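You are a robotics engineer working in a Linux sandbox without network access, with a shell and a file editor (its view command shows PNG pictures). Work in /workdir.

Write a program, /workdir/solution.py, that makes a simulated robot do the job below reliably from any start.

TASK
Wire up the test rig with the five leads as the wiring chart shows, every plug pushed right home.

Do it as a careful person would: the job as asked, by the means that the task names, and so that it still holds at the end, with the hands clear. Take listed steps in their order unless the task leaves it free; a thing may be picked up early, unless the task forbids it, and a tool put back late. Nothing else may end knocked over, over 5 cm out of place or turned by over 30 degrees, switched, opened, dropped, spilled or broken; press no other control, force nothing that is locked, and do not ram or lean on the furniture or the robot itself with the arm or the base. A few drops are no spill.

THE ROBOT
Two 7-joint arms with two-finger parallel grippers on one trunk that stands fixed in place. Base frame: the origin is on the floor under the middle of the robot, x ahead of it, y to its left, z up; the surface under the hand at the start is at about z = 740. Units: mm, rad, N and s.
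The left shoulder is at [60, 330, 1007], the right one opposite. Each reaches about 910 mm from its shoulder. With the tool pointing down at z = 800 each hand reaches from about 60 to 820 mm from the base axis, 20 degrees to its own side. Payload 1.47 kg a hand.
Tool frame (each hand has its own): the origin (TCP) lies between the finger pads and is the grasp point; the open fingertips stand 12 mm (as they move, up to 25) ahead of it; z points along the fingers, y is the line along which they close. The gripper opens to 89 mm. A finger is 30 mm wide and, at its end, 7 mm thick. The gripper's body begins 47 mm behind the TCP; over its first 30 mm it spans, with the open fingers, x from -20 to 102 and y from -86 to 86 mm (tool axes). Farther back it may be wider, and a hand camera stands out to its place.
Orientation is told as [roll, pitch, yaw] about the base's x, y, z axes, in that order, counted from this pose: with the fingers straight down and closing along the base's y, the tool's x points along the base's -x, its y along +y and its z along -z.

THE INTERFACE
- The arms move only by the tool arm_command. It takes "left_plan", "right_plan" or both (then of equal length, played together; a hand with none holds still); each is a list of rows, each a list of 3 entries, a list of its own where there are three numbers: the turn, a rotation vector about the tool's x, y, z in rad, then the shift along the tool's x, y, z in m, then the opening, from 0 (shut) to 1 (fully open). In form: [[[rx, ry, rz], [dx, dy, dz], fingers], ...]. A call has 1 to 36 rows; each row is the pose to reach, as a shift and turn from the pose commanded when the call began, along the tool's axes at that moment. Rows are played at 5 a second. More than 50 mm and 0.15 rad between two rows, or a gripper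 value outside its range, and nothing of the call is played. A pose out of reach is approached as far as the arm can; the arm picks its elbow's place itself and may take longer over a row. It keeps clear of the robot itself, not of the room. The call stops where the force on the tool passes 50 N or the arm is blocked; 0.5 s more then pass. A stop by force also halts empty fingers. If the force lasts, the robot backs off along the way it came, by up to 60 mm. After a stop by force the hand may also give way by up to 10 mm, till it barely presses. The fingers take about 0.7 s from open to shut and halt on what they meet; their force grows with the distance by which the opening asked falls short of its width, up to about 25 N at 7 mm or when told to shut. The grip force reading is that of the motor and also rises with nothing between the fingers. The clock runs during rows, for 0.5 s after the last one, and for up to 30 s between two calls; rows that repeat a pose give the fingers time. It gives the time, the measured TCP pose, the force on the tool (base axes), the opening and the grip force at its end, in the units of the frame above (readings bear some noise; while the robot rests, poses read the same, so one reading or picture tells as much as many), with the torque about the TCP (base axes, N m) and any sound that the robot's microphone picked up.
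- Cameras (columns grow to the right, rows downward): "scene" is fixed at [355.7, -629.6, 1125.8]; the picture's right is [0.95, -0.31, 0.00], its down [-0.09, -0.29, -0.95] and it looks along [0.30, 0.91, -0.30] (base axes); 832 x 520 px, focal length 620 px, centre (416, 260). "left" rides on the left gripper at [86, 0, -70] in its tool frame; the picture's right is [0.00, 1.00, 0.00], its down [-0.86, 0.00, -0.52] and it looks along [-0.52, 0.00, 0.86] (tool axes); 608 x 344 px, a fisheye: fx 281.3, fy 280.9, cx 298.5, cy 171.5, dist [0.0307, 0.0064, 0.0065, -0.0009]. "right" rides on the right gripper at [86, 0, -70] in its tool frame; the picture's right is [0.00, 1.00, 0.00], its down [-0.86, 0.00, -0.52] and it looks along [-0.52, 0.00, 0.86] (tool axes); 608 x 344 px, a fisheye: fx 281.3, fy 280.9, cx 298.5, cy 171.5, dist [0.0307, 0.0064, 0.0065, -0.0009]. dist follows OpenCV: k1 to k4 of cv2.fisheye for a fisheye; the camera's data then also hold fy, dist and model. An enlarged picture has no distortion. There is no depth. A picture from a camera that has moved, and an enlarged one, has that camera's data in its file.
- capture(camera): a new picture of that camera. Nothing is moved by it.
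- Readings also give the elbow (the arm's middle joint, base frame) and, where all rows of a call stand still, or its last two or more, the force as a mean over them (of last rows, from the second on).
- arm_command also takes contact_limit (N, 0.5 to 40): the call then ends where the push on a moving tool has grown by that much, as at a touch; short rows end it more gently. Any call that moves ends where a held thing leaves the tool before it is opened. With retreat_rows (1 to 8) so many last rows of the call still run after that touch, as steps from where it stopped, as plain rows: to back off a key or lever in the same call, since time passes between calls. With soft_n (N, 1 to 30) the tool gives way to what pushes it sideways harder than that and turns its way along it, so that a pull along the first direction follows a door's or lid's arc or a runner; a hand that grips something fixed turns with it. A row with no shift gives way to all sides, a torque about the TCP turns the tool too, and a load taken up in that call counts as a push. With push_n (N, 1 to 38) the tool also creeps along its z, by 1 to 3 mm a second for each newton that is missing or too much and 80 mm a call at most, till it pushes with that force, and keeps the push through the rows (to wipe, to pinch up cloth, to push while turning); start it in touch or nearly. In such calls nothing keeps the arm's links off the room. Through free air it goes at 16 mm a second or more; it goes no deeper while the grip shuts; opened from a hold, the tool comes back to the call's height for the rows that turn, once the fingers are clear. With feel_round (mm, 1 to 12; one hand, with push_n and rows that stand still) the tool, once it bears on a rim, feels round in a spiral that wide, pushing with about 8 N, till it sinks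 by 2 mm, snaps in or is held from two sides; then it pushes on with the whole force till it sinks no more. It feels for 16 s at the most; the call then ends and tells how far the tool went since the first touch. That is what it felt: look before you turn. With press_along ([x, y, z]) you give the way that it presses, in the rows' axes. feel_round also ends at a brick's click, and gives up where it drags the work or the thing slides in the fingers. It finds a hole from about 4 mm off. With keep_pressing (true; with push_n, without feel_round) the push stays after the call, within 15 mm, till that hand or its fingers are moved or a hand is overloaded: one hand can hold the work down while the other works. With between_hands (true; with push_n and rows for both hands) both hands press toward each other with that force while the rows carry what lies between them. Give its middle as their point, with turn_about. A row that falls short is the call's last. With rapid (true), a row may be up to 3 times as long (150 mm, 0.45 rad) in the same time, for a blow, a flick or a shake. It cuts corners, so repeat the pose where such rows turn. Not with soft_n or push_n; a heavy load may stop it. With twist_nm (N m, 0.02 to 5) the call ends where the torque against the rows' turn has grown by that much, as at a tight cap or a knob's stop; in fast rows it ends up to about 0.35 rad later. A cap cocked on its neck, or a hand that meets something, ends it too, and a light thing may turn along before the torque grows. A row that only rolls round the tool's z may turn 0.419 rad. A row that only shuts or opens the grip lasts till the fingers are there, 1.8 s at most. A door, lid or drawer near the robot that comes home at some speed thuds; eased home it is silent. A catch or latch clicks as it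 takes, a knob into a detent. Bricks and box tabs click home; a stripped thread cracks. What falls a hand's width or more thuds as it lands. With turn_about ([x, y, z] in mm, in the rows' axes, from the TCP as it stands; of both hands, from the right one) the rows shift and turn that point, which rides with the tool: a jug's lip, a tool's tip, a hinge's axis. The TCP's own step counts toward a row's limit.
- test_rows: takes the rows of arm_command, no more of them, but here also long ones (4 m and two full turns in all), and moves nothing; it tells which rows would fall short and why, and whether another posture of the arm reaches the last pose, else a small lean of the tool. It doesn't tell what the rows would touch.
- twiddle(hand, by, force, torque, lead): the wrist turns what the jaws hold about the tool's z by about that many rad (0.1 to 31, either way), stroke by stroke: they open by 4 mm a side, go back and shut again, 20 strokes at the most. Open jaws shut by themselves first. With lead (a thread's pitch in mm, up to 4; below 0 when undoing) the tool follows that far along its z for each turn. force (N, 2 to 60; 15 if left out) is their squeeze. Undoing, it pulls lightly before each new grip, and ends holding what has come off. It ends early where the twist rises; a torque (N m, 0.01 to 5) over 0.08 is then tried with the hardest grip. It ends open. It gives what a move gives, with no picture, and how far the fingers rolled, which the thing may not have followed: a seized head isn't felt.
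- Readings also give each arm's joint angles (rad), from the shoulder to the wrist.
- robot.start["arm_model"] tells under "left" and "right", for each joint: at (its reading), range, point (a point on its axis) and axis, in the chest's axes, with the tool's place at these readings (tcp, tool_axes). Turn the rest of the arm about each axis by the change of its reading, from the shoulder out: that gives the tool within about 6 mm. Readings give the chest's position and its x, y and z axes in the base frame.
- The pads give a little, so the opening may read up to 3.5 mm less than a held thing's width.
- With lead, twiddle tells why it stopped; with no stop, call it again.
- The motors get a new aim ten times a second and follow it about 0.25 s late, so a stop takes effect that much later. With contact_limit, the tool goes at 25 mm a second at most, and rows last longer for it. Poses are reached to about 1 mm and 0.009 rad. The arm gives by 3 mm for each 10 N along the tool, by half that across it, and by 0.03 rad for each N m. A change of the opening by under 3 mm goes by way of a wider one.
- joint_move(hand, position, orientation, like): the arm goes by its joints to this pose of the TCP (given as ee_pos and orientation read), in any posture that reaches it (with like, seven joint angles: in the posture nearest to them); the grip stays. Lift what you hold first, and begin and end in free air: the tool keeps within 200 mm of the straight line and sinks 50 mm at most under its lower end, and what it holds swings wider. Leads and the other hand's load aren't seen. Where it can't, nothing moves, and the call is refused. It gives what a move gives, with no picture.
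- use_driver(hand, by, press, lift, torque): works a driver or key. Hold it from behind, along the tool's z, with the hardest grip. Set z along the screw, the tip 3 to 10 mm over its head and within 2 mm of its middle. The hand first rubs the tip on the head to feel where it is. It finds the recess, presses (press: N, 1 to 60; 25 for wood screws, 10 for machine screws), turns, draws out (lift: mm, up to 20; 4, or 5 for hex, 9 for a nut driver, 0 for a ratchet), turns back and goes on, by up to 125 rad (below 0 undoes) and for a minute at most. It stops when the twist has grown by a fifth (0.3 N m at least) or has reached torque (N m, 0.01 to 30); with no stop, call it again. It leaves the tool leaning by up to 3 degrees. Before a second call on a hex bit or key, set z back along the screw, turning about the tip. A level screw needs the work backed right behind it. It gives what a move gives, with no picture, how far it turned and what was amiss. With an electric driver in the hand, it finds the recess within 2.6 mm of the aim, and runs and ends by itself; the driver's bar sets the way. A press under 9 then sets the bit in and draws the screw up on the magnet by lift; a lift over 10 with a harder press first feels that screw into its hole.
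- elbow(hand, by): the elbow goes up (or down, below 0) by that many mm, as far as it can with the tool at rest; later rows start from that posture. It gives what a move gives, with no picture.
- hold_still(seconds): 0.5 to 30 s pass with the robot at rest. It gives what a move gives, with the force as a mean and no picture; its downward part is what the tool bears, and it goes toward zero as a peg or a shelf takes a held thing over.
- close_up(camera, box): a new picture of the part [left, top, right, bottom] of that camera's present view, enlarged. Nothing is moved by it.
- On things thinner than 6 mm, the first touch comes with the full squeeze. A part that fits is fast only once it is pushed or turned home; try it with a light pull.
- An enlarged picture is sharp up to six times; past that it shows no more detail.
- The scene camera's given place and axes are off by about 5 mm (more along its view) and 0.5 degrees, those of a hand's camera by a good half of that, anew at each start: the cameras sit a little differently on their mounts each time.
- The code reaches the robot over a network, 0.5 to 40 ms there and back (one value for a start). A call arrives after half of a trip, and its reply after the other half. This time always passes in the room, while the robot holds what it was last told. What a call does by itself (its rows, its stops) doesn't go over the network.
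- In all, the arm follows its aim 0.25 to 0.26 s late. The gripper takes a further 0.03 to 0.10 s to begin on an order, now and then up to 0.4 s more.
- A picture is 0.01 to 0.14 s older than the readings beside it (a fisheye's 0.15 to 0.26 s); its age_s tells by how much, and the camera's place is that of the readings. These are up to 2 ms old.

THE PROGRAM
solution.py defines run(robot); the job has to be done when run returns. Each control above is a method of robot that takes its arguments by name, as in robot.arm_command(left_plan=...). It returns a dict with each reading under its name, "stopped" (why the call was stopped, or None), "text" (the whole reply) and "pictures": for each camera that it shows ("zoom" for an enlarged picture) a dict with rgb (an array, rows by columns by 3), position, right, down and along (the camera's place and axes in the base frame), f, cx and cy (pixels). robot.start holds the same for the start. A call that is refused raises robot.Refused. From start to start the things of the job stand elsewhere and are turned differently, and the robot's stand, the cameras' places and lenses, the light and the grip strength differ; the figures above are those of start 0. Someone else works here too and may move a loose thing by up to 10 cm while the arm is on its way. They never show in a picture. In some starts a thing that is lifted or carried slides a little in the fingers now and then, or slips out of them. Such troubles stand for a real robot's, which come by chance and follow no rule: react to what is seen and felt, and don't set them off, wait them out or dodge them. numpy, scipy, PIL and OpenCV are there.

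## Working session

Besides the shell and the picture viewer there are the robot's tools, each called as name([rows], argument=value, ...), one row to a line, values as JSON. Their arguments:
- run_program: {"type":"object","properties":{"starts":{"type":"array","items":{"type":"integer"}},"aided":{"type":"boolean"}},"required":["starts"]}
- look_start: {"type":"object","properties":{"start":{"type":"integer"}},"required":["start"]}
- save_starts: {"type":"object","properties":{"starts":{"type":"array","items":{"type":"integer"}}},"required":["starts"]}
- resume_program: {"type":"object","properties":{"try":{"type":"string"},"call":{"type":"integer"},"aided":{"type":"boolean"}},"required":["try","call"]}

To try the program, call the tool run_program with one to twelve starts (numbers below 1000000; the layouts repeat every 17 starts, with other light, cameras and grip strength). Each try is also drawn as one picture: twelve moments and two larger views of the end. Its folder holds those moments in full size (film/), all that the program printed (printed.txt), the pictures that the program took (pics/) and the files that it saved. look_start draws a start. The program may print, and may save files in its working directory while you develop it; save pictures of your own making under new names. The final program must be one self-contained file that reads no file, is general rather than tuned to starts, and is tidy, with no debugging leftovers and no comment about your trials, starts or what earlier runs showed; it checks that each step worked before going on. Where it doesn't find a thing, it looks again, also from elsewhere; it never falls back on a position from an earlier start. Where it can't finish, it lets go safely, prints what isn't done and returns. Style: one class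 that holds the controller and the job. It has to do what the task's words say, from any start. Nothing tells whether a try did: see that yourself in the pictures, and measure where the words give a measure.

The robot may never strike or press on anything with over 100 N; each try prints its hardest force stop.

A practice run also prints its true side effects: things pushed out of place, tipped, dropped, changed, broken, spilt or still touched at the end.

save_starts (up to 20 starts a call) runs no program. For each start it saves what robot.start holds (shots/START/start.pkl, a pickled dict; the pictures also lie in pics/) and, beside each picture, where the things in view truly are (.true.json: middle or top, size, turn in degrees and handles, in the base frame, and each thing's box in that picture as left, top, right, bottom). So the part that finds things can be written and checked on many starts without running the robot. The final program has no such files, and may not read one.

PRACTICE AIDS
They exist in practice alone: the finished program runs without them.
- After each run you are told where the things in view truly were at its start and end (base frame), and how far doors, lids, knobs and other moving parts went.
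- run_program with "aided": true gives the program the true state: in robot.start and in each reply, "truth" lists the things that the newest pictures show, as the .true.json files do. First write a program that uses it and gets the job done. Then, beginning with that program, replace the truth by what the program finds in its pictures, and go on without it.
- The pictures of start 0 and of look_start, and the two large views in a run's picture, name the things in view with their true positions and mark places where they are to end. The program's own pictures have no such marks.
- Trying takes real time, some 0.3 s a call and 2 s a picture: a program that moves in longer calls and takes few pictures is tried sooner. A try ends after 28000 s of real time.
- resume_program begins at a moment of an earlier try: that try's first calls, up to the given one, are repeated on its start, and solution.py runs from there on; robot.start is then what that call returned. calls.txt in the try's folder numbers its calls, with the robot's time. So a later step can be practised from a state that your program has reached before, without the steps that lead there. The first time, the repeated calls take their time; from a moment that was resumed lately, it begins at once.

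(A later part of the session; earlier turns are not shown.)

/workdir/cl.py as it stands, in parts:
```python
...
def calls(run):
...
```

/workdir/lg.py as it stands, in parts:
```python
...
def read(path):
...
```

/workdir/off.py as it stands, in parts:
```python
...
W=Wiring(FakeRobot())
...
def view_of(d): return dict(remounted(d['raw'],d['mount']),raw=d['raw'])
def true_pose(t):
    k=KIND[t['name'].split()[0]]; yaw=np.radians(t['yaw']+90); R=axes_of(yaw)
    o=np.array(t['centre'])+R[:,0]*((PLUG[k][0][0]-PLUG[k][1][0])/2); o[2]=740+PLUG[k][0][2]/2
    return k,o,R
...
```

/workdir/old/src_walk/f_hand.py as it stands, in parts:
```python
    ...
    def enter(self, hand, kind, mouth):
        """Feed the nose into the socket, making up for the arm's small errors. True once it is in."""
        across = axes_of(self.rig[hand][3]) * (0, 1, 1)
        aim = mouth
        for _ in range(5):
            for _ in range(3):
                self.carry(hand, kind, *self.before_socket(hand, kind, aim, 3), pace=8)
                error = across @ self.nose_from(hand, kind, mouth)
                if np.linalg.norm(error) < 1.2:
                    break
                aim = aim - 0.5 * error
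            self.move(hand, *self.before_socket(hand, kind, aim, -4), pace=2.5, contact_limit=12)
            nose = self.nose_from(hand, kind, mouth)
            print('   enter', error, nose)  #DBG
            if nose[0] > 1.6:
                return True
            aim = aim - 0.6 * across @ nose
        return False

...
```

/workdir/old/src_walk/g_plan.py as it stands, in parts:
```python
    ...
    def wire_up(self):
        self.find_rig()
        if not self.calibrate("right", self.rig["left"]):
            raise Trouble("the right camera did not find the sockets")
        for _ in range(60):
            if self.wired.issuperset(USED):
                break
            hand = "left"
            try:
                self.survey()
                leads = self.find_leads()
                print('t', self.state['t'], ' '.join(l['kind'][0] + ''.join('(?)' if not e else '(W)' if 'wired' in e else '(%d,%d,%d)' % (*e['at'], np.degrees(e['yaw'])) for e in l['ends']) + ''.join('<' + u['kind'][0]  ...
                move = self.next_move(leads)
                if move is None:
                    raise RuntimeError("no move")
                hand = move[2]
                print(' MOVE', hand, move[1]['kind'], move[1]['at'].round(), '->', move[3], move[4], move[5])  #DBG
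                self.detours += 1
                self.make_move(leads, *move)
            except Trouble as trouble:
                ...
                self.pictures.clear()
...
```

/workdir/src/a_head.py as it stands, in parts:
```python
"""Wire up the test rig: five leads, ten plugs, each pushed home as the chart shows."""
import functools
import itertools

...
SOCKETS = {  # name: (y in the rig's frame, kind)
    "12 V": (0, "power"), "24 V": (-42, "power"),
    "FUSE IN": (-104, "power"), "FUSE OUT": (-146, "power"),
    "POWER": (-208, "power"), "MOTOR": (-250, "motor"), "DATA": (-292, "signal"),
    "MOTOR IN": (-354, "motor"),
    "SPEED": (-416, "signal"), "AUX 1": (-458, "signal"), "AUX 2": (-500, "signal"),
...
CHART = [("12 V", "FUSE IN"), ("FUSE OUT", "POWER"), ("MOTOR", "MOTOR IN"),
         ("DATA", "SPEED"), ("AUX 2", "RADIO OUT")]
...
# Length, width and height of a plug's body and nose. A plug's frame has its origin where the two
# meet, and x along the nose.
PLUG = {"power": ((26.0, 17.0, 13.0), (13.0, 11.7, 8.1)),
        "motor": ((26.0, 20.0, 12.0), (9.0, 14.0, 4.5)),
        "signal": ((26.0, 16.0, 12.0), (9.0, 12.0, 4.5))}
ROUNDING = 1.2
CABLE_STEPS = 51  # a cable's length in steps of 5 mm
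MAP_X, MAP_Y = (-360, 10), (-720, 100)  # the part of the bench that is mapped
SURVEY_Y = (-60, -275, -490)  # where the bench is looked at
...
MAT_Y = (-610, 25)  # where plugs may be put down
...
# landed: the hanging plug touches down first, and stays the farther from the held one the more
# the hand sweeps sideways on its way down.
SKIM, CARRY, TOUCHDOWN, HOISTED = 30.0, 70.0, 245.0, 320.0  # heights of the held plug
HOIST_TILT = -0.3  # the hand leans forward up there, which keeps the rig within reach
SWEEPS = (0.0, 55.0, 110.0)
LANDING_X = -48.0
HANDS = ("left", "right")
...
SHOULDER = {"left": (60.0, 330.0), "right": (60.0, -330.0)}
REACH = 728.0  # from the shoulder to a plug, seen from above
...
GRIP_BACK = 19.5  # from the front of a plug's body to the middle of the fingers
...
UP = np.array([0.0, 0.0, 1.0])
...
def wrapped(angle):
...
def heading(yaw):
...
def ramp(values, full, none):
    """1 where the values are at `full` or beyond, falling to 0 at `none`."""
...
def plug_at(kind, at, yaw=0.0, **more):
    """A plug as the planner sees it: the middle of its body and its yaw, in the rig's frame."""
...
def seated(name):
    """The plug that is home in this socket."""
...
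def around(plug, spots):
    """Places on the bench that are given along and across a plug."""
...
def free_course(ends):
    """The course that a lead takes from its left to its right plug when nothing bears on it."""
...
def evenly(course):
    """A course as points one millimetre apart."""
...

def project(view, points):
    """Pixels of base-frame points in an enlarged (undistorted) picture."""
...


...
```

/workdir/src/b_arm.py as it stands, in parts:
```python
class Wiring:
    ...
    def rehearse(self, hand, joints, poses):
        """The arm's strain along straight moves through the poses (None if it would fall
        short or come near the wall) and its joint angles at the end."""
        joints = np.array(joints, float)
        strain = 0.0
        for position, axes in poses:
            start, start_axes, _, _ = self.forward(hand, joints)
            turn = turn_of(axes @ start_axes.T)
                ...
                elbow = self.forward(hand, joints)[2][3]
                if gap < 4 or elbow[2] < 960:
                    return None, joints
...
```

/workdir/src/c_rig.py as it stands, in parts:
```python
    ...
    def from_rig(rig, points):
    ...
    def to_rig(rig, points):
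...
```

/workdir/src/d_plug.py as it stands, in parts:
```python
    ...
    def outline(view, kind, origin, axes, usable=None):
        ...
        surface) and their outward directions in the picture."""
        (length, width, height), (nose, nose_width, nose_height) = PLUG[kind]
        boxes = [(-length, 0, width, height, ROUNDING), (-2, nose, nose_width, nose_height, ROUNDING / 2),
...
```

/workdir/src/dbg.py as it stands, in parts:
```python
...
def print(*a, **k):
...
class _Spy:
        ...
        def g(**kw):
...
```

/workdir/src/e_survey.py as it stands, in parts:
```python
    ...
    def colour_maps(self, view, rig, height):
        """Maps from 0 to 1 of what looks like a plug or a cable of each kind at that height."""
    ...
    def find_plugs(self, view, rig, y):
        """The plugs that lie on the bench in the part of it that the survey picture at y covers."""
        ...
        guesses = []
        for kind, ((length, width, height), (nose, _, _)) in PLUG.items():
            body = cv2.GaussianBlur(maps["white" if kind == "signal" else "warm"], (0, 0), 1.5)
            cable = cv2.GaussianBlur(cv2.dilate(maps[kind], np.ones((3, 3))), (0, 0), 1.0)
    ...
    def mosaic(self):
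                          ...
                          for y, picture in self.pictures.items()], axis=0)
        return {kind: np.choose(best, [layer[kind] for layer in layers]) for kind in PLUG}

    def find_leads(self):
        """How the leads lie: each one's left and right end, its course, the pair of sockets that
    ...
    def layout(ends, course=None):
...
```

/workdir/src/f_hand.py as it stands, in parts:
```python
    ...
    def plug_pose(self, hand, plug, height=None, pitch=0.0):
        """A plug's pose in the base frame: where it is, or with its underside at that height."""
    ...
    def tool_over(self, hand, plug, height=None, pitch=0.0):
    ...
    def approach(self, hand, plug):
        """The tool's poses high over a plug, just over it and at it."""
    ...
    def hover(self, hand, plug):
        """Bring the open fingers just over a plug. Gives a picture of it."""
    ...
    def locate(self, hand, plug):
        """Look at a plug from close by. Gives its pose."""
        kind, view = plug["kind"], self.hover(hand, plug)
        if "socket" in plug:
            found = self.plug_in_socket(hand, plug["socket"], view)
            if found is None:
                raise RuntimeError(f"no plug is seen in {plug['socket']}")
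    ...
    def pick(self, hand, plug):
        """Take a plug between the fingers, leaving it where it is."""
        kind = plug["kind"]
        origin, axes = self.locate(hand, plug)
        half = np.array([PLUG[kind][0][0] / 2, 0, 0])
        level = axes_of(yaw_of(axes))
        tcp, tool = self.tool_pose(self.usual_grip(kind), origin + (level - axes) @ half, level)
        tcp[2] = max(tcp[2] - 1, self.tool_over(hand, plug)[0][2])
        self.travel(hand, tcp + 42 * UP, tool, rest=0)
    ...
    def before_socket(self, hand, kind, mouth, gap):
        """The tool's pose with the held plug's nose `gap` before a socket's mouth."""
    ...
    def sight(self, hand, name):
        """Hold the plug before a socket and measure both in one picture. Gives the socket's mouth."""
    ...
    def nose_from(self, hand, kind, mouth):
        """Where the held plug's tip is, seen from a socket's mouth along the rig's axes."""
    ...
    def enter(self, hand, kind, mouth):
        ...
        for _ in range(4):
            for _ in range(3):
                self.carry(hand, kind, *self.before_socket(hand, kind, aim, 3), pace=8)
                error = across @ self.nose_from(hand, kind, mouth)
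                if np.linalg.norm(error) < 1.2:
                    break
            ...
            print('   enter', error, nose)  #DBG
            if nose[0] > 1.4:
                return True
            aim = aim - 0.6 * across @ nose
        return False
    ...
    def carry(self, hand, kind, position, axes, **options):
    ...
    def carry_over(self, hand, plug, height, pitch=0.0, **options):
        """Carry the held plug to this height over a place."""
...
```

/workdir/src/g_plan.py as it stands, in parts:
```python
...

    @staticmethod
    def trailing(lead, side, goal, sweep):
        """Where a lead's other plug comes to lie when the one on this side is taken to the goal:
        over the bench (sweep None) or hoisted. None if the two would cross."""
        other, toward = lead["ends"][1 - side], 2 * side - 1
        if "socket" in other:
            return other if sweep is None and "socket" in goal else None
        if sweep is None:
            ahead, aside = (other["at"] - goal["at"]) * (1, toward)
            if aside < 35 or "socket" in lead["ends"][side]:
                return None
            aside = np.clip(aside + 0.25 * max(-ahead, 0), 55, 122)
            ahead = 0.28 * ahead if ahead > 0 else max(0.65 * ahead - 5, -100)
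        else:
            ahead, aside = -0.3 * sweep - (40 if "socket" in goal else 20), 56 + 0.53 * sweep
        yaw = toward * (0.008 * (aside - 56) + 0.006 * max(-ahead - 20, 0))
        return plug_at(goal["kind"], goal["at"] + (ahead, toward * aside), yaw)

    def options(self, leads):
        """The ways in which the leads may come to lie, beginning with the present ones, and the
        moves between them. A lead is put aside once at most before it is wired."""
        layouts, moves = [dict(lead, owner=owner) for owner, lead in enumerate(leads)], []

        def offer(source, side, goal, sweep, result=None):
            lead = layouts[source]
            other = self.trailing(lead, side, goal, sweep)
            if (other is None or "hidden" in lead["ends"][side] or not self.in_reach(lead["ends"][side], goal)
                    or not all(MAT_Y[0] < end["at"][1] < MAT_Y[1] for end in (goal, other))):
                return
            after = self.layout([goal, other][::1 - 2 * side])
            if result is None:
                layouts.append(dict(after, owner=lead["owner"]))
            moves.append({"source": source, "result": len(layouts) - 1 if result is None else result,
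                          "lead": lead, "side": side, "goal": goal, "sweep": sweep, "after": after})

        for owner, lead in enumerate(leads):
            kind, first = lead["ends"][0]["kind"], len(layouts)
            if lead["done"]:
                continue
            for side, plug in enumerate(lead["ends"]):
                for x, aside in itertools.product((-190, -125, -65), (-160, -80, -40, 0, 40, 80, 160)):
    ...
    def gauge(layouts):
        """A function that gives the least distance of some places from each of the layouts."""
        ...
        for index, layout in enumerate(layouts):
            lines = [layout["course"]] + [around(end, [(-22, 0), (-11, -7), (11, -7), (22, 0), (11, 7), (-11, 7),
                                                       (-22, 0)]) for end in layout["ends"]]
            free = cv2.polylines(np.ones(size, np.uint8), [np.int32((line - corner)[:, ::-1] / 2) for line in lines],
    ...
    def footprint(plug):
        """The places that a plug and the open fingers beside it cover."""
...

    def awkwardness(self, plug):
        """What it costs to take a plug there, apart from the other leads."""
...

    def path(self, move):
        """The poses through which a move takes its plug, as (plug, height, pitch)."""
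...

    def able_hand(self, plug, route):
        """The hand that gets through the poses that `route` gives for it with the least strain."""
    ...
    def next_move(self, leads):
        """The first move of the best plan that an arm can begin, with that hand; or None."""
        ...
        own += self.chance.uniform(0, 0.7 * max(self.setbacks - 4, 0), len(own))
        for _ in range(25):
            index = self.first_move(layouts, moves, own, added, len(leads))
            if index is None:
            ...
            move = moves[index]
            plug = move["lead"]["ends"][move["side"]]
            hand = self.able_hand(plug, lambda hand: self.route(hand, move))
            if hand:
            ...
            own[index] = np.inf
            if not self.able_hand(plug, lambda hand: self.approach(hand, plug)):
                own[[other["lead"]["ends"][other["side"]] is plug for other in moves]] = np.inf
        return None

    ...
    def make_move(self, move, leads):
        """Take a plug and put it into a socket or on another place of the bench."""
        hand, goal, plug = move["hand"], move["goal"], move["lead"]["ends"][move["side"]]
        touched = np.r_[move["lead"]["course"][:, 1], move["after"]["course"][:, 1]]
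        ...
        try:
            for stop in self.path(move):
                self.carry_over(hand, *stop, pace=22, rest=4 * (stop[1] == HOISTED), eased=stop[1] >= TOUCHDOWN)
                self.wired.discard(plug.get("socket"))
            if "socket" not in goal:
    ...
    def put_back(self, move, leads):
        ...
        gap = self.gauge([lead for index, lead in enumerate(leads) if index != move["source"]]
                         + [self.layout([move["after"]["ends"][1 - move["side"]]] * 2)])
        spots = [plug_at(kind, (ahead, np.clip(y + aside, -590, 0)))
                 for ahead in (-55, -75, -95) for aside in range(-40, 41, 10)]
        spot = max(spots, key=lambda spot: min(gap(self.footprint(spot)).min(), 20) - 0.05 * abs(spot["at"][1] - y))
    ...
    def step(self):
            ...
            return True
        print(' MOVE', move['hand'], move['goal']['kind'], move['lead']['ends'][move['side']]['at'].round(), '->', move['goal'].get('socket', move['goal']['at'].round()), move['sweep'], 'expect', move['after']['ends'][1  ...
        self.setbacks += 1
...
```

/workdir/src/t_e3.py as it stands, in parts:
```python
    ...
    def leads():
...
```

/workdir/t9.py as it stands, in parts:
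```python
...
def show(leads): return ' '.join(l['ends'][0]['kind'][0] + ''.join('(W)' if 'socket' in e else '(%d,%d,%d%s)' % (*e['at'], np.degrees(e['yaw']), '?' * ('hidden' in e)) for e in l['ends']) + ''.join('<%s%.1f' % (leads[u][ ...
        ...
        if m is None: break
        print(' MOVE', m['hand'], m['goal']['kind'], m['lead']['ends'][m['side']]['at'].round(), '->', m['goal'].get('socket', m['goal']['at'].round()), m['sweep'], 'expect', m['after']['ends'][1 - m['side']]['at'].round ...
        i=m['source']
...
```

```bash
cd /workdir; python - <<'E'
p='src/b_arm.py'; s=open(p).read()
s=s.replace('''        """The arm's strain along straight moves through the poses (None if it would fall
        short or come near the wall) and its joint angles at the end."""
        joints = np.array(joints, float)
        strain = 0.0
''','''        """The arm's strain along straight moves through the poses (None if it would fall
        short or come near the wall) and its joint angles at the end. Where the left arm's last
        joint nears its lower end, the robot swings that elbow toward the wall by itself."""
        joints = np.array(joints, float)
        strain, lowest = 0.0, min(-3.0, joints[6] - 0.01) if hand == "left" else -np.inf
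''')
s=s.replace("if gap < 4 or elbow[2] < 960:","if gap < 4 or elbow[2] < 960 or joints[6] < lowest:")
open(p,'w').write(s)
E
cat > t11.py <<'E'
from off import *
import builtins; print=builtins.print
for rig in ((550,461),(700,461),(550,411),(700,411)):
    W.rig['left']=W.rig['right']=np.array([*rig,740,0.]); W.wall=rig[1]+92
    print(rig)
    for y,sock in ((25,'12 V'),(0,'12 V'),(-40,'12 V'),(-80,'FUSE IN'),(-120,'FUSE IN'),(-160,'FUSE OUT'),(-220,'MOTOR'),(-300,'DATA'),(-400,'SPEED'),(-480,'AUX 2'),(-580,'RADIO OUT')):
        row=''
        for yaw in range(-120,121,15):
            p=plug_at(SOCKETS[sock][1],(-100,y),np.radians(yaw)); g=seated(sock)
            h=W.able_hand(p,lambda h:W.approach(h,p)+[W.tool_over(h,p,70),W.tool_over(h,plug_at(p['kind'],(-48,g['at'][1])),70)]+W.approach(h,g)[::-1])
            row+=(h or '.')[0]+('|' if yaw in(-15,0) else '')
        print('  %4d'%y,row)
E
time python t11.py > tmp/o.txt; python - <<'E'
L=open('/workdir/tmp/o.txt').read().split('\n')
for i in range(12): print('   '.join(L[k*12+i].ljust(28) for k in range(4)))
E
```

```text
(550, 461)                     (700, 461)                     (550, 411)                     (700, 411)                  
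    25 ........|.|.lll....         25 ........|.|..l.....         25 ........|.|..ll....         25 ........|.|..l.....  
     0 ......ll|l|llll....          0 ......ll|l|lll.....          0 ......ll|l|lll.....          0 ......ll|l|lll.....  
   -40 llllllll|l|lll.....        -40 llllllll|l|lll.....        -40 llllllll|l|lll.....        -40 llllllll|l|ll......  
   -80 llllllll|l|lll.....        -80 llllllll|l|ll......        -80 llllllll|l|lll.....        -80 llllllll|l|ll......  
  -120 llllllll|l|lll.....       -120 llllllll|l|ll......       -120 llllllll|l|ll......       -120 llllllll|l|ll......  
  -160 llllllll|l|ll......       -160 llllllll|l|ll......       -160 llllllll|l|llllllll       -160 llllllll|l|ll.lllll  
  -220 llllllll|l|llllllll       -220 llllllll|l|llllllll       -220 llllllll|l|llllllll       -220 llllllll|l|llllllll  
  -300 llllllll|l|llllllll       -300 llllllll|l|llllllll       -300 llllllll|l|llllllll       -300 llllllll|l|llllllll  
  -400 llllllll|l|llllllll       -400 .......l|l|llllllll       -400 rrrrrrll|l|llllllll       -400 rrrrrrrl|l|llllllll  
  -480 rrrrrrrr|r|rrrrrrrr       -480 rrrrrrrr|r|rrrr....       -480 rrrrrrrr|r|rrrrrrrr       -480 rrrrrrrr|r|rrrrrrrr  
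  -580 rrrrrrrr|r|rrrrrrrr       -580 rrrrrrrr|r|rrrrrrrr       -580 rrrrrrrr|r|rrrrrrrr       -580 rrrrrrrr|r|rrrrrrrr  
real	1m20.148s
user	1m20.086s
sys	0m0.084s
```

```bash
cd /workdir; sed -n 75,100p runs/020_start69/dbg.txt | cut -c1-170; echo; grep -n -B8 -A3 "left the fingers" runs/020_start72/dbg.txt | cut -c1-170; echo;  grep -n -B12 -A1 "sits badly" runs/018_start5/dbg.txt | cut -c1-170
```

```text
  plan 1.4 MOVE left power [ -44. -135.] -> FUSE OUT None expect [ -13. -208.]
   [look 54 hover call 245 ]
   [look 55 see_grip call 252 ]
   grip power [-0.09 -0.13  0.3 ] [-2.15  1.77  0.99] 0.88
   enter [-0.    0.11 -1.  ] [ 2.54 -0.17 -1.53]
   home [-4.96 -0.21 -6.85] [-17.2   1.3   2.3] False
   home [-3.46 -0.17 -7.72] [-18.3   0.5   0.9] False
   [look 56 see_grip call 259 ]
   grip power [-1.55 -0.32  0.16] [  1.41 -14.86  -0.18] 0.87
   enter [ 0.   -0.38 -0.6 ] [ 4.25  0.27 -1.26]
   home [-3.44 -0.25 -3.21] [-16.3   1.    2.9] False
   home [-1.61 -0.3  -4.  ] [-18.4   1.    4.5] False
   [look 57 see_grip call 266 ]
   grip power [-0.66  0.09 -1.11] [ 0.68  6.08 -1.1 ] 0.67
   enter [ 0.   -0.27 -0.95] [ 4.07 -0.18 -0.95]
   home [-2.5  -0.43 -3.57] [-15.8   1.6   4.6] False
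   home [-2.26 -0.5  -3.68] [-19.1   2.6   5.3] False
      > 469.6 275 arm_command ['stopped in row 3 (left hand): the force on the tool changed by as much as was asked; the c']
Trouble: the plug did not go into FUSE OUT
   [look 58 hover call 284 ]
   socket POWER [ 0.13 -0.15  0.03] 1.0
   [look 59 hover call 288 ]
   socket MOTOR [-0.07  0.14  0.06] 0.99
   [look 60 hover call 295 ]
   socket MOTOR IN [-0.35 -0.8   0.03] 1.0
   [look 61 hover call 299 ]

71-   enter [ 0.   -0.28  0.94] [3.03 0.23 0.44]
72-      > 399.6 235 arm_command ['heard: snap']
73-   home [-0.41  0.49 -0.5 ] [-11.4   3.3   5.1] True
74-   [look 49 hover call 240 ]
75-   socket POWER [-0.56 -0.05  0.01] 0.93
76-t 419.7 p(-59,-120,24)(W) p(-160,-35,17)(-141,-97,17)
77-  plan 0.8 MOVE left power [ -59. -120.] -> FUSE OUT None expect [ -13. -208.]
78-   [look 53 hover call 250 ]
79:Trouble: the power plug left the fingers
80-   [look 54 hover call 264 ]
81-   socket POWER [-0.54  0.04  0.04] 0.94
82-   [look 55 hover call 268 ]

45-   socket RADIO OUT [0.15 0.01 0.02] 1.0
46-t 345.0 s(-128,-402,-26)(-157,-460,-26)<p1.0 p(-42,-354,-13)(-57,-416,-13) m(-192,-124,0)(-188,-185,0)
47-  plan 3.6 MOVE left power [ -43. -355.] -> FUSE OUT None expect [ -47. -268.]
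48-   [look 37 hover call 187 ]
49-   [look 38 see_grip call 194 ]
50-   grip power [-1.09 -0.61  1.21] [ 3.52 -7.11 -1.23] 0.87
51-   enter [-0.    0.49  0.26] [ 1.91 -0.26 -1.13]
52-   home [-6.05 -0.2  -4.41] [-22.8  -0.1   4.2] False
53-   home [-4.78 -0.2  -5.59] [-26.2  -0.6   3.9] False
54-   [look 39 see_grip call 201 ]
55-   grip power [-6.45  0.28  5.95] [-0.92 -3.48  0.66] 0.91
56-      > 386.5 204 arm_command ['stopped in row 2 (left hand): the force on the tool changed by as much as was asked; the c']
57:Trouble: the power plug sits badly in the fingers
58-   [look 40 hover call 213 ]
```

```bash
cd /workdir; python mo.py 020_start69 l54 l55 l56 l57 018_start5 l38 l39 020_start72 l53 018_start15 l50; cat runs/01[78]*/dbg.txt runs/020*/dbg.txt | grep -A2 "   enter" | grep "enter\|home" | python -c "
import sys,re,numpy as np
L=sys.stdin.read().split('\n'); R=[]
for a,b in zip(L,L[1:]):
    if 'enter' in a:
        v=[float(x) for x in re.findall(r'-?\d+\.?\d*',a)]; 
        w=[float(x) for x in re.findall(r'-?\d+\.?\d*',b)] if 'home' in b else [np.nan]*6
        R.append(v[1:]+w+['True' in b])
R=np.array(R,float); np.set_printoptions(precision=2,suppress=True,linewidth=150)
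ok=R[:,-1]==1; print(len(R),ok.sum()); print(np.percentile(R[ok],[0,5,50,95,100],axis=0)); print(R[~ok])
"
```

```text
192 185
[[ -1.    -1.15   1.48  -1.17  -0.77  -1.39  -1.17  -0.72 -18.7   -4.6    1.7    1.  ]
 [ -0.63  -0.89   1.79  -0.65  -0.43  -0.76  -0.55  -0.46 -17.08  -3.4    3.12   1.  ]
 [  0.05  -0.1    2.68  -0.03   0.1   -0.15   0.     0.04 -12.8    0.3    5.4    1.  ]
 [  0.67   0.69   3.88   0.52   0.47   0.56   0.46   0.46  -9.7    4.28   7.48   1.  ]
 [  1.14   1.07   4.35   0.91   0.85   1.03   1.09   0.61  -8.3    5.9    8.3    1.  ]]
[[ -0.08  -0.59   1.15   0.99   0.46    nan    nan    nan    nan    nan    nan   0.  ]
 [ -0.07  -0.23  -0.52   0.41   0.03    nan    nan    nan    nan    nan    nan   0.  ]
 [ -0.63   0.9    1.38  -0.32   0.35    nan    nan    nan    nan    nan    nan   0.  ]
 [  0.49   0.26   1.91  -0.26  -1.13  -6.05  -0.2   -4.41 -22.8   -0.1    4.2    0.  ]
 [  0.11  -1.     2.54  -0.17  -1.53  -4.96  -0.21  -6.85 -17.2    1.3    2.3    0.  ]
 [ -0.38  -0.6    4.25   0.27  -1.26  -3.44  -0.25  -3.21 -16.3    1.     2.9    0.  ]
 [ -0.27  -0.95   4.07  -0.18  -0.95  -2.5   -0.43  -3.57 -15.8    1.6    4.6    0.  ]]
```

View /workdir/tmp/mo.png

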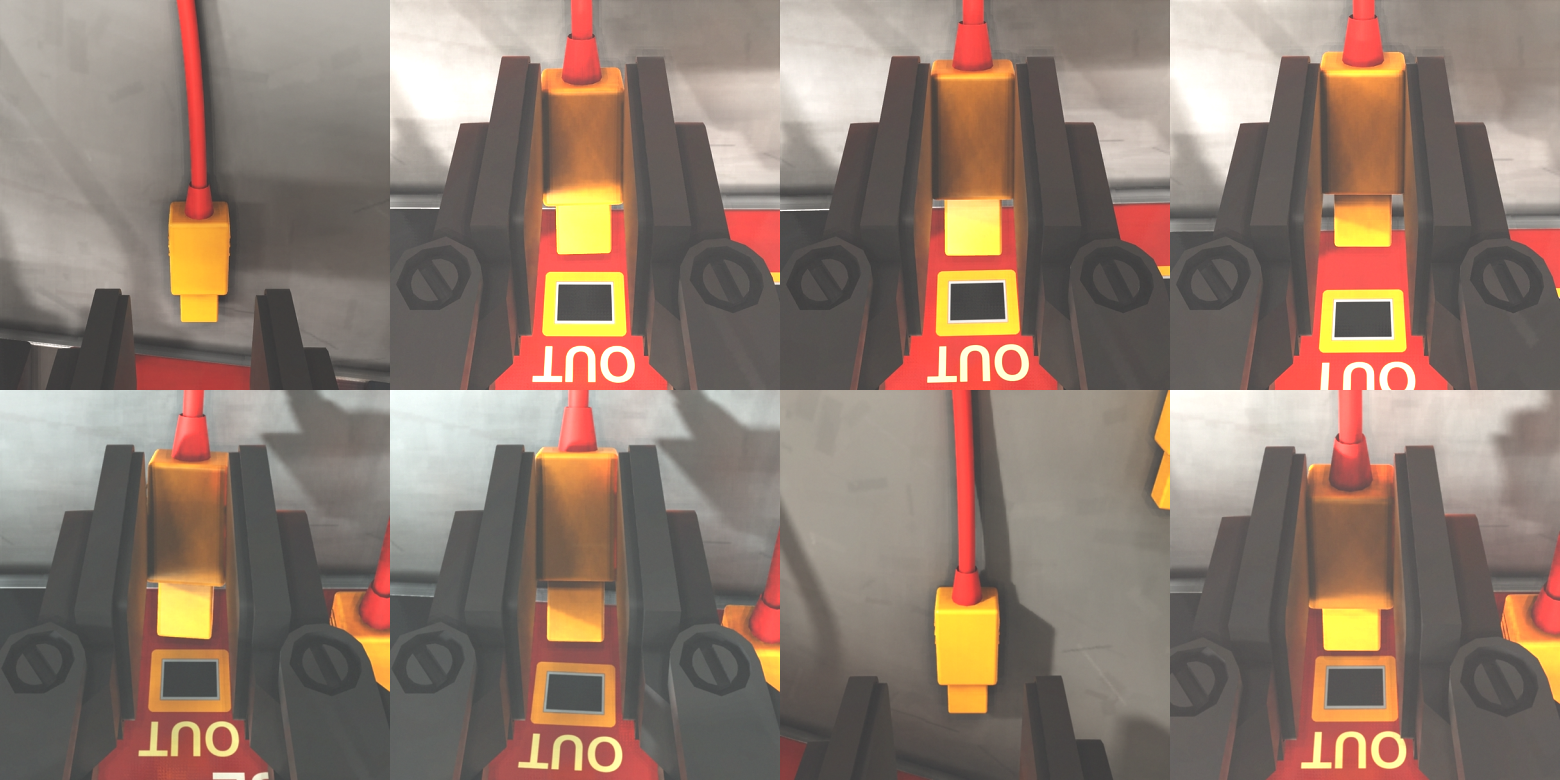

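```bash
cd /workdir; python - <<'E'
from cl import *
st,cs=calls('020_start72')
for n,name,kw,o,wall in cs:
    if 250<=n<=260: print(n,name,o['t'],o['left_ee_pos'],o['left_opening'],o['left_gripper_force'],o['left_force'],o['stopped'])
import glob
for r in ('5','69','70','72'):
    st,cs=calls('020_start'+r); v=[]
    for n,name,kw,o,wall in cs:
        for h in HANDS:
            if h+'_plan' in kw and kw[h+'_plan'][-1][2]==0: v.append(o[h+'_opening'])
    print(r,np.unique(np.round(v,1),return_counts=True)[0])
E
```

```text
251 arm_command 427.6 [533.4, 285.0, 807.9] 26.7 0.0 [-0.3, -0.4, -1.1] None
252 arm_command 430.0 [533.1, 286.2, 767.1] 26.7 0.0 [-0.2, 0.6, 0.1] None
253 arm_command 431.3 [533.1, 286.2, 767.3] 17.3 20.0 [0.7, -0.5, 0.6] None
254 arm_command 432.6 [533.2, 285.4, 836.7] 17.3 20.3 [1.0, 0.6, -0.6] None
255 arm_command 433.9 [543.9, 263.4, 837.1] 3.0 3.0 [-0.2, 0.2, -0.2] None
256 arm_command 435.2 [543.8, 263.5, 837.1] 12.9 0.1 [0.4, -0.1, 0.1] None
257 arm_command 435.9 [544.1, 263.7, 840.2] 12.9 0.0 [0.0, 0.0, -0.1] None
258 arm_command 436.8 [544.7, 262.0, 902.0] 12.9 0.0 [-0.8, 0.2, 0.3] None
259 arm_command 439.3 [451.6, 230.1, 1031.0] 12.9 0.1 [0.1, 0.0, 0.1] None
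260 joint_move 446.5 [450.6, 230.3, 1030.5] 12.9 0.2 [-0.5, 0.3, -0.2] None
5 [15.9 16.  16.6 16.7 16.9 17.  17.4 19.7 20.1 20.3]
69 [15.8 16.1 16.2 16.6 16.7 16.8 17.  17.2 17.3 17.5 20.1 20.2]
70 [15.4 15.9 16.  16.7 16.8 16.9 17.1 17.2 17.3 17.5 19.9 20. ]
72 [ 3.  15.7 15.8 15.9 16.2 16.6 16.7 16.8 17.1 17.2 17.3 20.1 20.2]
```

```bash
cd /workdir; mkdir -p old/src_v2 && cp src/*.py old/src_v2/; python - <<'E'
import re
def edit(p,*pairs):
    s=open(p).read()
    for a,b in pairs:
        assert a in s,(p,a)
        s=s.replace(a,b)
    s=re.sub(r'PLUG\[(kind|plug\["kind"\])\]\[0\]',r'BODY[\1]',s)
    s=re.sub(r'PLUG\[(kind|plug\["kind"\])\]\[1\]',r'NOSE[\1]',s)
    open(p,'w').write(s)
edit('src/a_head.py',
('''# meet, and x along the nose.
PLUG = {"power": ((26.0, 17.0, 13.0), (13.0, 11.7, 8.1)),
        "motor": ((26.0, 20.0, 12.0), (9.0, 14.0, 4.5)),
        "signal": ((26.0, 16.0, 12.0), (9.0, 12.0, 4.5))}
''','''# meet, and x along the nose. A stretch of cable is taken in the same way as a plug's body.
BODY = {"power": (26.0, 17.0, 13.0), "motor": (26.0, 20.0, 12.0), "signal": (26.0, 16.0, 12.0),
        "cable": (26.0, 4.5, 4.5)}
NOSE = {"power": (13.0, 11.7, 8.1), "motor": (9.0, 14.0, 4.5), "signal": (9.0, 12.0, 4.5)}
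'''),
('''# the hand sweeps sideways on its way down.
SKIM, CARRY, TOUCHDOWN, HOISTED = 30.0, 70.0, 245.0, 320.0''','''# the hand sweeps sideways on its way down. If neither plug can be taken, the lead is lifted by
# its cable and laid out afresh.
SKIM, CARRY, TOUCHDOWN, HOISTED = 30.0, 70.0, 245.0, 330.0'''),
('SWEEPS = (0.0, 55.0, 110.0)','SWEEPS = (-16.0, 0.0, 55.0, 110.0)'),
('''def project(view''','''def on_cable(course, part, turn):
    """The stretch at this part of a cable's length as a plug, turned from the cable's way."""
    course = evenly(course)
    index = int(part * len(course))
    along = course[index + 10] - course[index - 10]
    yaw = wrapped(np.arctan2(along[1], along[0]) + turn)
    return plug_at("cable", course[index] + (GRIP_BACK - BODY["cable"][0] / 2) * heading(yaw), yaw, part=part)


def project(view'''))
edit('src/d_plug.py',('(length, width, height), (nose, nose_width, nose_height) = PLUG[kind]','(length, width, height), (nose, nose_width, nose_height) = BODY[kind], NOSE[kind]'))
edit('src/e_survey.py',('''        for kind, ((length, width, height), (nose, _, _)) in PLUG.items():
''','''        for kind, (nose, _, _) in NOSE.items():
            length, width, height = BODY[kind]
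'''),('for kind in PLUG}','for kind in NOSE}'))
edit('src/f_hand.py',
('''        kind = plug["kind"]
        origin, axes = self.locate(hand, plug)
''','''        kind = plug["kind"]
        origin, axes = self.locate(hand, plug)
'''),
('''        kind, view = plug["kind"], self.hover(hand, plug)
''','''        kind, view = plug["kind"], self.hover(hand, plug)
        if kind == "cable":
            return self.plug_pose(hand, plug)
'''),
('''tcp[2] = max(tcp[2] - 1, self.tool_over(hand, plug)[0][2])''','''tcp[2] = max(tcp[2] - 1, self.tool_over(hand, plug)[0][2]) - 1.5 * (kind == "cable")'''),
('''            for _ in range(3):
                self.carry(hand, kind, *self.before_socket(hand, kind, aim, 3), pace=8)
                error = across @ self.nose_from(hand, kind, mouth)
                if np.linalg.norm(error) < 1.2:''','''            for _ in range(5):
                self.carry(hand, kind, *self.before_socket(hand, kind, aim, 3), pace=8)
                error = across @ self.nose_from(hand, kind, mouth)
                if np.linalg.norm(error) < 0.85:'''),
('''            if nose[0] > 1.4:
                return True
''','''            if nose[0] > 1.4:
                return nose[2] > -0.9
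'''),
('''        for _ in range(3):
            mouth = self.sight(hand, name)
''','''        for higher in (0, 0.9, -0.9):
            mouth = self.sight(hand, name) + higher * UP
'''))
s=open('src/g_plan.py').read()
a=s.index('    @staticmethod\n    def trailing'); b=s.index('    @staticmethod\n    def gauge')
s=s[:a]+'''    @staticmethod
    def trailing(lead, side, goal, sweep):
        """Where a lead's other plug comes to lie when the one on this side is taken to the goal:
        over the bench (sweep None) or hoisted. None if the two would cross."""
        other, toward = lead["ends"][1 - side], 2 * side - 1
        if "socket" in other:
            return other if sweep is None and "socket" in goal else None
        if sweep is None:
            ahead, aside = (other["at"] - goal["at"]) * (1, toward)
            if aside < 35 or "socket" in lead["ends"][side]:
                return None
            lag = 30 * ramp(aside, 200, 140)
            aside = np.clip(aside + 0.25 * max(-ahead, 0), 55, 145)
            ahead = 0.28 * ahead if ahead > 0 else max(0.65 * ahead - 5 - lag, -115)
        else:
            ahead = -0.6 * max(sweep, 0) - (27 if "socket" in goal else 0)
            aside = 70 + min(sweep, 0.4 * sweep)
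        yaw = toward * (0.005 * (aside - 56) + 0.0085 * max(-ahead - 20, 0))
        return plug_at(goal["kind"], goal["at"] + (ahead, toward * aside), yaw)

    def options(self, leads):
        """The ways in which the leads may come to lie, beginning with the present ones, and the
        moves between them. A lead is put aside once at most before it is wired."""
        layouts, moves = [dict(lead, owner=owner) for owner, lead in enumerate(leads)], []

        def add(source, result, **move):
            moves.append(dict(move, source=source, result=result, lead=layouts[source]))

        def offer(source, side, goal, sweep, result=None):
            lead = layouts[source]
            plug, other = lead["ends"][side], self.trailing(lead, side, goal, sweep)
            if (other is None or "hidden" in plug or not self.in_reach(plug, goal)
                    or not all(MAT_Y[0] < end["at"][1] < MAT_Y[1] for end in (goal, other))):
                return
            after = self.layout([goal, other][::1 - 2 * side])
            if result is None:
                layouts.append(dict(after, owner=lead["owner"]))
            add(source, result or len(layouts) - 1, side=side, plug=plug, goal=goal, sweep=sweep, after=after)

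        for owner, lead in enumerate(leads):
            kind, first = lead["ends"][0]["kind"], len(layouts)
            if lead["done"]:
                continue
            for side, plug in enumerate(lead["ends"]):
                for x, aside in itertools.product((-190, -125, -65), (-160, -80, -40, 0, 40, 80, 160)):
                    if np.hypot(x - plug["at"][0], aside) > 30:
                        offer(owner, side, plug_at(kind, (x, plug["at"][1] + aside)), None)
                for y in range(-540 - 50 * side, 1 - 50 * side, 50):
                    offer(owner, side, plug_at(kind, (LANDING_X - 15, y)), 0.0)
            if lead["pair"] is None:
                ways = list(itertools.product(np.linspace(0.2, 0.8, 7), (0, np.pi)))
                holds = [on_cable(lead["course"], *way) for way in ways]
                for y in range(-540, -59, 80):
                    after = self.layout([plug_at(kind, (-80, y + aside)) for aside in (32, -32)])
                    layouts.append(dict(after, owner=owner))
                    for way, hold in zip(ways, holds):
                        add(owner, len(layouts) - 1, side=None, plug=hold, goal=on_cable(after["course"], *way),
                            sweep=0.0, after=after)
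            sources = [owner, *range(first, len(layouts))]
            for pair in CHART:
                if pair == lead["pair"] or (lead["pair"] is None and SOCKETS[pair[0]][1] == kind
                                            and not self.wired & set(pair)):
                    layouts.append(dict(self.layout([seated(name) for name in pair]), owner=owner))
                    for source, side, sweep in itertools.product(sources, (0, 1), (None, *SWEEPS)):
                        offer(source, side, seated(pair[side]), sweep, len(layouts) - 1)
        return layouts, moves

    def in_reach(self, plug, goal):
        """Whether, by a rough rule, one hand gets from a plug to the goal."""
        places = self.from_rig(self.rig["left"], [(*plug["at"], 0), (*goal["at"], 0)])[:, :2]
        by_wall = max(plug["at"][1], goal["at"][1]) > -125 and min(plug["at"][1], goal["at"][1]) < -340
        return not by_wall and any(np.linalg.norm(places - SHOULDER[hand], axis=1).max() < REACH for hand in HANDS)

'''+s[b:]
a=s.index('    def awkwardness'); b=s.index('    @staticmethod\n    def first_move')
s=s[:a]+'''    def awkwardness(self, plug, lead):
        """What it costs to take a lead there, apart from the other leads."""
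        (x, y), yaw = plug["at"], plug["yaw"]
        by_rig = x + 10 * abs(np.cos(yaw)) + 36 * abs(np.sin(yaw))
        course = evenly(lead["course"])
        here = plug.get("part", plug is lead["ends"][1]) * len(course)
        rest = np.vstack([course[np.abs(np.arange(len(course)) - here) > 40]]
                         + [around(end, SILHOUETTE) for end in lead["ends"] if end is not plug])
        return (6 * ramp(y, 30, 5) + 6 * ramp(y, -630, -595) + 4 * ramp(x, -240, -205) + 6 * ramp(by_rig, 5, -8)
                + 3 * ramp(abs(yaw), 2, 0.7) + 10 * ramp(y, -150, -190) * ramp(yaw, 0.8, 0.55)
                + 6 * ramp(y, 0, -30) * ramp(yaw, -0.7, -0.45)
                + 10 * ramp(cdist(self.footprint(plug), rest).min(), 3, 9)
                + 5 * sum(np.linalg.norm(plug["at"] - at) < 12 for at in self.misses))

    def costs(self, layouts, moves, count):
        """The cost of each move by itself, and what each layout of another lead adds to it."""
        gap = self.gauge(layouts)
        fixed = np.array([layout["pair"] is not None for layout in layouts])
        done = np.array([layout["done"] for layout in layouts])
        owners = np.array([layout["owner"] for layout in layouts])
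        pairs = np.array([CHART.index(layout["pair"]) if layout["pair"] else -1 for layout in layouts])
        spans = np.array([[end["at"][1] for end in layout["ends"]] for layout in layouts])
        part = np.linspace(0, 1, 16)[:, None]

        def enclosed(plug):
            return done & (plug["at"][0] > -160) & (np.prod(spans - plug["at"][1], axis=1) < 0)

        def taking(lead, plug, hoisting):
            loose = lead["pair"] is None
            above = ((np.arange(len(layouts)) >= count) | (fixed & loose)).astype(float)
            above[list(lead["under"])] = list(lead["under"].values())
            cost = above * (gap(lead["course"]) < 5) * np.where(fixed & ~hoisting, 2, 5)
            for end in lead["ends"] if loose else ():
                cost += (6 if hoisting or end is plug else 1.5) * enclosed(end)
            if "socket" in plug:
                return 7, cost
            near = gap(self.footprint(plug))
            return self.awkwardness(plug, lead), cost + np.where(fixed, 14 * ramp(near, 4, 14),
                                                                 (3 + 5 * above) * ramp(near, 3, 7))

        def leaving(lead, side):
            near = gap(self.footprint(lead["ends"][side]))
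            tail = gap(lead["course"][::1 - 2 * side][:5])
            return np.where(fixed, 12 * ramp(near, 4, 20) + 3 * (tail < 8), 7 * ramp(near, 4, 18))

        own, added, taken = np.zeros(len(moves)), np.zeros((len(moves), len(layouts))), {}
        for index, move in enumerate(moves):
            lead, side, plug, goal, sweep, after = (move[key] for key in
                                                    ("lead", "side", "plug", "goal", "sweep", "after"))
            wiring, hoisting = "socket" in goal, np.bool_(sweep is not None)
            if (id(plug), hoisting) not in taken:
                taken[id(plug), hoisting] = taking(lead, plug, hoisting)
            base, cost = taken[id(plug), hoisting]
            cost = cost + 0.5 * (fixed & ~done) + (1 if wiring else 3) * ~fixed * (gap(after["course"]) < 8)
            if wiring:
                cost = np.where(pairs == CHART.index(after["pair"]), np.inf, cost)
            else:
                base += 2
            for end in (0, 1):
                if "socket" not in after["ends"][end]:
                    base += (1 if wiring else 0.3) * self.awkwardness(after["ends"][end], after)
                    cost = cost + (1 if wiring else 0.3) * leaving(after, end)
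            if side is None:
                base += 6 + 6 * abs(plug["part"] - 0.5) + 0.002 * abs(goal["at"][1] - plug["at"][1])
                cost = cost + 6 * fixed * (gap(after["course"]) < 20)
            elif not after["done"]:
                other = after["ends"][1 - side]
                if hoisting:
                    start = np.array([LANDING_X - 52, goal["at"][1] + (2 * side - 1) * (sweep + 12)])
                    base += 1 + 0.002 * (abs(sweep) + abs(goal["at"][1] - plug["at"][1]))
                else:
                    start = lead["ends"][1 - side]["at"]
                    halfway = (free_course(lead["ends"]) + after["course"]) / 2
                    base += 0.003 * np.linalg.norm(goal["at"] - plug["at"]) + 2 * ("hidden" in lead["ends"][1 - side])
                    cost = cost + 2 * (gap(halfway) < 5) + 3 * fixed * (not wiring) * (
                        gap(plug["at"] + part * (goal["at"] - plug["at"])) < 20)
                cost = cost + 4 * ramp(gap(start + part[3:] * (other["at"] - start)), 10, 22)
            own[index], added[index] = base, np.where(owners == lead["owner"], 0, cost)
        return own, added

'''+s[b:]
s=s.replace('''[around(end, [(-22, 0), (-11, -7), (11, -7), (22, 0), (11, 7), (-11, 7),
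                                                       (-22, 0)]) for end in layout["ends"]]''','''[around(end, SILHOUETTE) for end in layout["ends"]]''')
a=s.index('    def path(self, move)'); b=s.index('    def able_hand')
s=s[:a]+'''    @staticmethod
    def path(move):
        """The stops on a move's way, as (place, height, pitch, pace)."""
        side, plug, goal, sweep = move["side"], move["plug"], move["goal"], move["sweep"]
        if side is None:
            hang = 5 * CABLE_STEPS * max(plug["part"], 1 - plug["part"])
            drop = dict(goal, at=np.array([-75, goal["at"][1]]))
            return [(plug, SKIM, 0, 15), (plug, hang + 100, 0, 22), (drop, hang + 100, 0, 22),
                    (drop, hang + 20, 0, 12), (goal, 10, 0, 12)]
        kind, toward = plug["kind"], 2 * side - 1
        end = plug_at(kind, (LANDING_X, goal["at"][1])) if "socket" in goal else goal
        if sweep is None:
            height = CARRY if "socket" in goal else SKIM
            return [(plug, height, 0, 22), (end, height, 0, 22)]
        start = plug_at(kind, (LANDING_X, plug["at"][1])) if "socket" in plug else plug
        top = plug_at(kind, np.clip(move["lead"]["ends"][1 - side]["at"] + (50, -20 * toward), (-130, -590), (-45, -20)))
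        drop = plug_at(kind, end["at"] + (12, toward * sweep))
        end = plug_at(kind, end["at"] + (0, toward * min(sweep, 0)))
        return [(start, SKIM - 2, 0, 22), (top, TOUCHDOWN, HOIST_TILT, 22), (top, HOISTED, HOIST_TILT, 15),
                (drop, HOISTED, HOIST_TILT, 18), (drop, TOUCHDOWN, HOIST_TILT, 10), (end, CARRY, 0, 12)]

    def route(self, hand, move):
        """The tool's poses during a move."""
        return (self.approach(hand, move["plug"]) + [self.tool_over(hand, *stop[:3]) for stop in self.path(move)]
                + self.approach(hand, move["goal"])[::-1])

'''+s[b:]
s=s.replace('''        for _ in range(25):
            index = self.first_move''','''        for _ in range(60):
            index = self.first_move''')
s=s.replace('''            plug = move["lead"]["ends"][move["side"]]
            hand = self.able_hand''','''            plug, yaw = move["plug"], move["goal"]["yaw"]
            hand = self.able_hand''')
s=s.replace('''            if not self.able_hand(plug, lambda hand: self.approach(hand, plug)):
                own[[other["lead"]["ends"][other["side"]] is plug for other in moves]] = np.inf''','''            if not self.able_hand(plug, lambda hand: self.approach(hand, plug)
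                                  + [self.tool_over(hand, dict(plug, yaw=yaw), CARRY)]):
                own[[other["plug"] is plug for other in moves]] = np.inf''')
s=s.replace('''move["hand"], move["goal"], move["lead"]["ends"][move["side"]]''','''move["hand"], move["goal"], move["plug"]''')
s=s.replace('''            for stop in self.path(move):
                self.carry_over(hand, *stop, pace=22, rest=4 * (stop[1] == HOISTED), eased=stop[1] >= TOUCHDOWN)
''','''            for place, height, pitch, pace in self.path(move):
                self.carry_over(hand, place, height, pitch, pace=pace, rest=0, eased=height > 2 * CARRY)
''')
s=s.replace('''                         + [self.layout([move["after"]["ends"][1 - move["side"]]] * 2)])
        spots = [plug_at(kind, (ahead, np.clip(y + aside, -590, 0)))
''','''                         + [self.layout([end, end]) for end in move["after"]["ends"] if end is not move["goal"]])
        spots = [plug_at(kind, (ahead, np.clip(y + aside, -590, 0)), move["goal"]["yaw"])
''')
s=s.replace('''move['lead']['ends'][move['side']]['at'].round(), '->\'''','''move['plug']['at'].round(), '->\'''').replace("move['after']['ends'][1 - move['side']]['at'].round())","move['after']['ends'][1 - (move['side'] or 0)]['at'].round(), move['plug'].get('part', ''))")
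open('src/g_plan.py','w').write(s)
edit('src/g_plan.py')
edit('src/a_head.py',('ROUNDING = 1.2\n','ROUNDING = 1.2\nSILHOUETTE = [(-22, 0), (-11, -7), (0, -7), (11, -7), (22, 0), (11, 7), (0, 7), (-11, 7), (-22, 0)]\n'),('import functools\n',''))
E
grep -n "PLUG\[\|functools" src/[a-s]_*.py; sed -i "s/PLUG\[k\]\[0\]/BODY[k]/g; s/PLUG\[k\]\[1\]/NOSE[k]/g" off.py
sed -i "s/m\['lead'\]\['ends'\]\[m\['side'\]\]/m['plug']/; s/\[1 - m\['side'\]\]/[1 - (m['side'] or 0)]/" t9.py
cat > t12.py <<'E'
from t9 import *
def at(run,t):
    log=read('runs/'+run); last={}
    for d in log:
        if 'survey' in d['tag'] and d['t']<=t+0.01:
            y=W.to_rig(d['rig'],d['raw']['tcp'])[1]; last[min(SURVEY_Y,key=lambda s:abs(s-y))]=d; w=d['wired']
    W.pictures={}; W.wired=set(w); W.rig['left']=W.rig['right']=d0=last[-60]['rig']; W.wall=d0[1]+92
    for y,d in last.items():
        v=view_of(d); W.pictures[y]=dict(maps=W.colour_maps(v,d['rig'],3),plugs=W.find_plugs(v,d['rig'],y))
    return W.find_leads()
def play(leads,n=9):
    print(show(leads))
    for _ in range(n):
        t0=time.time(); m=W.next_move(leads)
        if m is None: break
        print(' MOVE', m['hand'], m['goal']['kind'], m['plug']['at'].round(), round(np.degrees(m['plug']['yaw'])),m['plug'].get('part',''), '->', m['goal'].get('socket', m['goal']['at'].round()), m['sweep'], 'exp', m['after']['ends'][1 - (m['side'] or 0)]['at'].round(), round(time.time()-t0,1))
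        i=m['source']
        if 'socket' in m['goal']: leads[i]=W.layout([seated(n) for n in m['after']['pair']]); W.wired|=set(m['after']['pair'])
        else: leads[i]=m['after']
        for l in leads: l['under'].pop(i,None)
if __name__=='__main__':
    for r,t in zip(sys.argv[1::2],sys.argv[2::2]): play(at(r,float(t)))
E
python t12.py 018_start6 105.2 018_start6 245.8 020_start69 130 018_start16 104.5
```

```text
s(-87,-475,12)(-74,-539,11) p(-124,-366,11)(-111,-428,11) p(-120,-6,25)(-95,-60,30)<m0.5 s(-43,-134,2)(-40,-197,1)<m1.0 m(-97,-120,-13)(-129,-183,-19)<p0.5
  plan 13.2 MOVE left motor [ -98. -120.] -14  -> MOTOR 0.0 exp [ -40. -320.] 2.7
  plan 6.3 MOVE left power [-112. -429.] 12  -> [-190. -429.] None exp [-172. -366.] 1.9
  plan 4.0 MOVE left signal [ -43. -134.] 3  -> DATA 110.0 exp [-106. -406.] 2.5
  plan 2.0 MOVE left power [-190. -429.] 0  -> POWER 0.0 exp [ -40. -138.] 1.3
  plan 0.5 MOVE left power [-120.   -7.] 26  -> 12 V None exp [-72. -81.] 0.6
  plan 0.2 MOVE right signal [ -75. -539.] 12  -> RADIO OUT None exp [ -66. -457.] 0.4
s(-86,-475,11)(-74,-539,11) s(-42,-134,0)(-40,-197,2)<p1.0 p(-98,-68,61)(-123,-72,108) p(-188,-285,0)(-203,-374,-16)
  plan 15.1 MOVE left cable [-122. -195.] -15 0.5 -> [-208.  -66.] 0.0 exp [-80. -92.] 2.2
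  plan 3.8 MOVE left signal [ -43. -135.] 1  -> DATA 110.0 exp [-106. -406.] 2.2
  plan 1.7 MOVE left power [-188. -286.] 0  -> FUSE OUT -16.0 exp [ -40. -200.] 1.4
  plan 0.4 MOVE left power [-80. -92.] 0  -> FUSE IN None exp [-62. -11.] 0.7
  plan 0.2 MOVE right signal [ -74. -539.] 12  -> RADIO OUT None exp [ -66. -457.] 0.4
p(-109,-370,28)(-78,-426,28) s(-125,-526,20)(-102,-586,20) p(-121,20,27)(-90,-36,27) s(-140,-236,30)(-108,-292,29) m(-94,-113,10)(-84,-175,10)
  plan 8.5 MOVE left signal [-108. -292.] 30  -> [-190. -292.] None exp [-176. -237.] 2.8
  plan 6.1 MOVE left motor [ -95. -113.] 10  -> MOTOR 0.0 exp [ -40. -320.] 2.7
  plan 4.8 MOVE left power [ -79. -427.] 28  -> POWER 0.0 exp [ -40. -138.] 1.9
  plan 3.3 MOVE left signal [-176. -237.] 0  -> DATA 110.0 exp [-106. -406.] 1.3
  plan 1.4 MOVE left power [-91. -36.] 28  -> FUSE IN 0.0 exp [-40. -34.] 0.6
  plan 0.3 MOVE right signal [-103. -587.] 21  -> RADIO OUT None exp [ -91. -499.] 0.4
p(-117,-10,-15)(-134,-72,-15) p(-180,-289,14)(-164,-353,16)<s0.5 s(-113,-238,-2)(-115,-302,-1)<p1.0 s(-121,-406,-26)(-148,-464,-25)<p0.5 m(-134,-131,5)(-128,-194,5)
  plan 13.7 MOVE right signal [-148. -465.] -25  -> RADIO OUT None exp [ -96. -417.] 3.0
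  plan 9.9 MOVE left signal [-113. -239.] -2  -> DATA -16.0 exp [ -40. -346.] 2.5
  plan 3.7 MOVE left motor [-128. -195.] 6  -> MOTOR IN None exp [-127. -209.] 1.4
  plan 1.8 MOVE left power [-165. -353.] 16  -> POWER 0.0 exp [ -40. -138.] 0.9
  plan 0.5 MOVE left power [-118.  -11.] -15  -> 12 V None exp [ -97. -103.] 0.4
```

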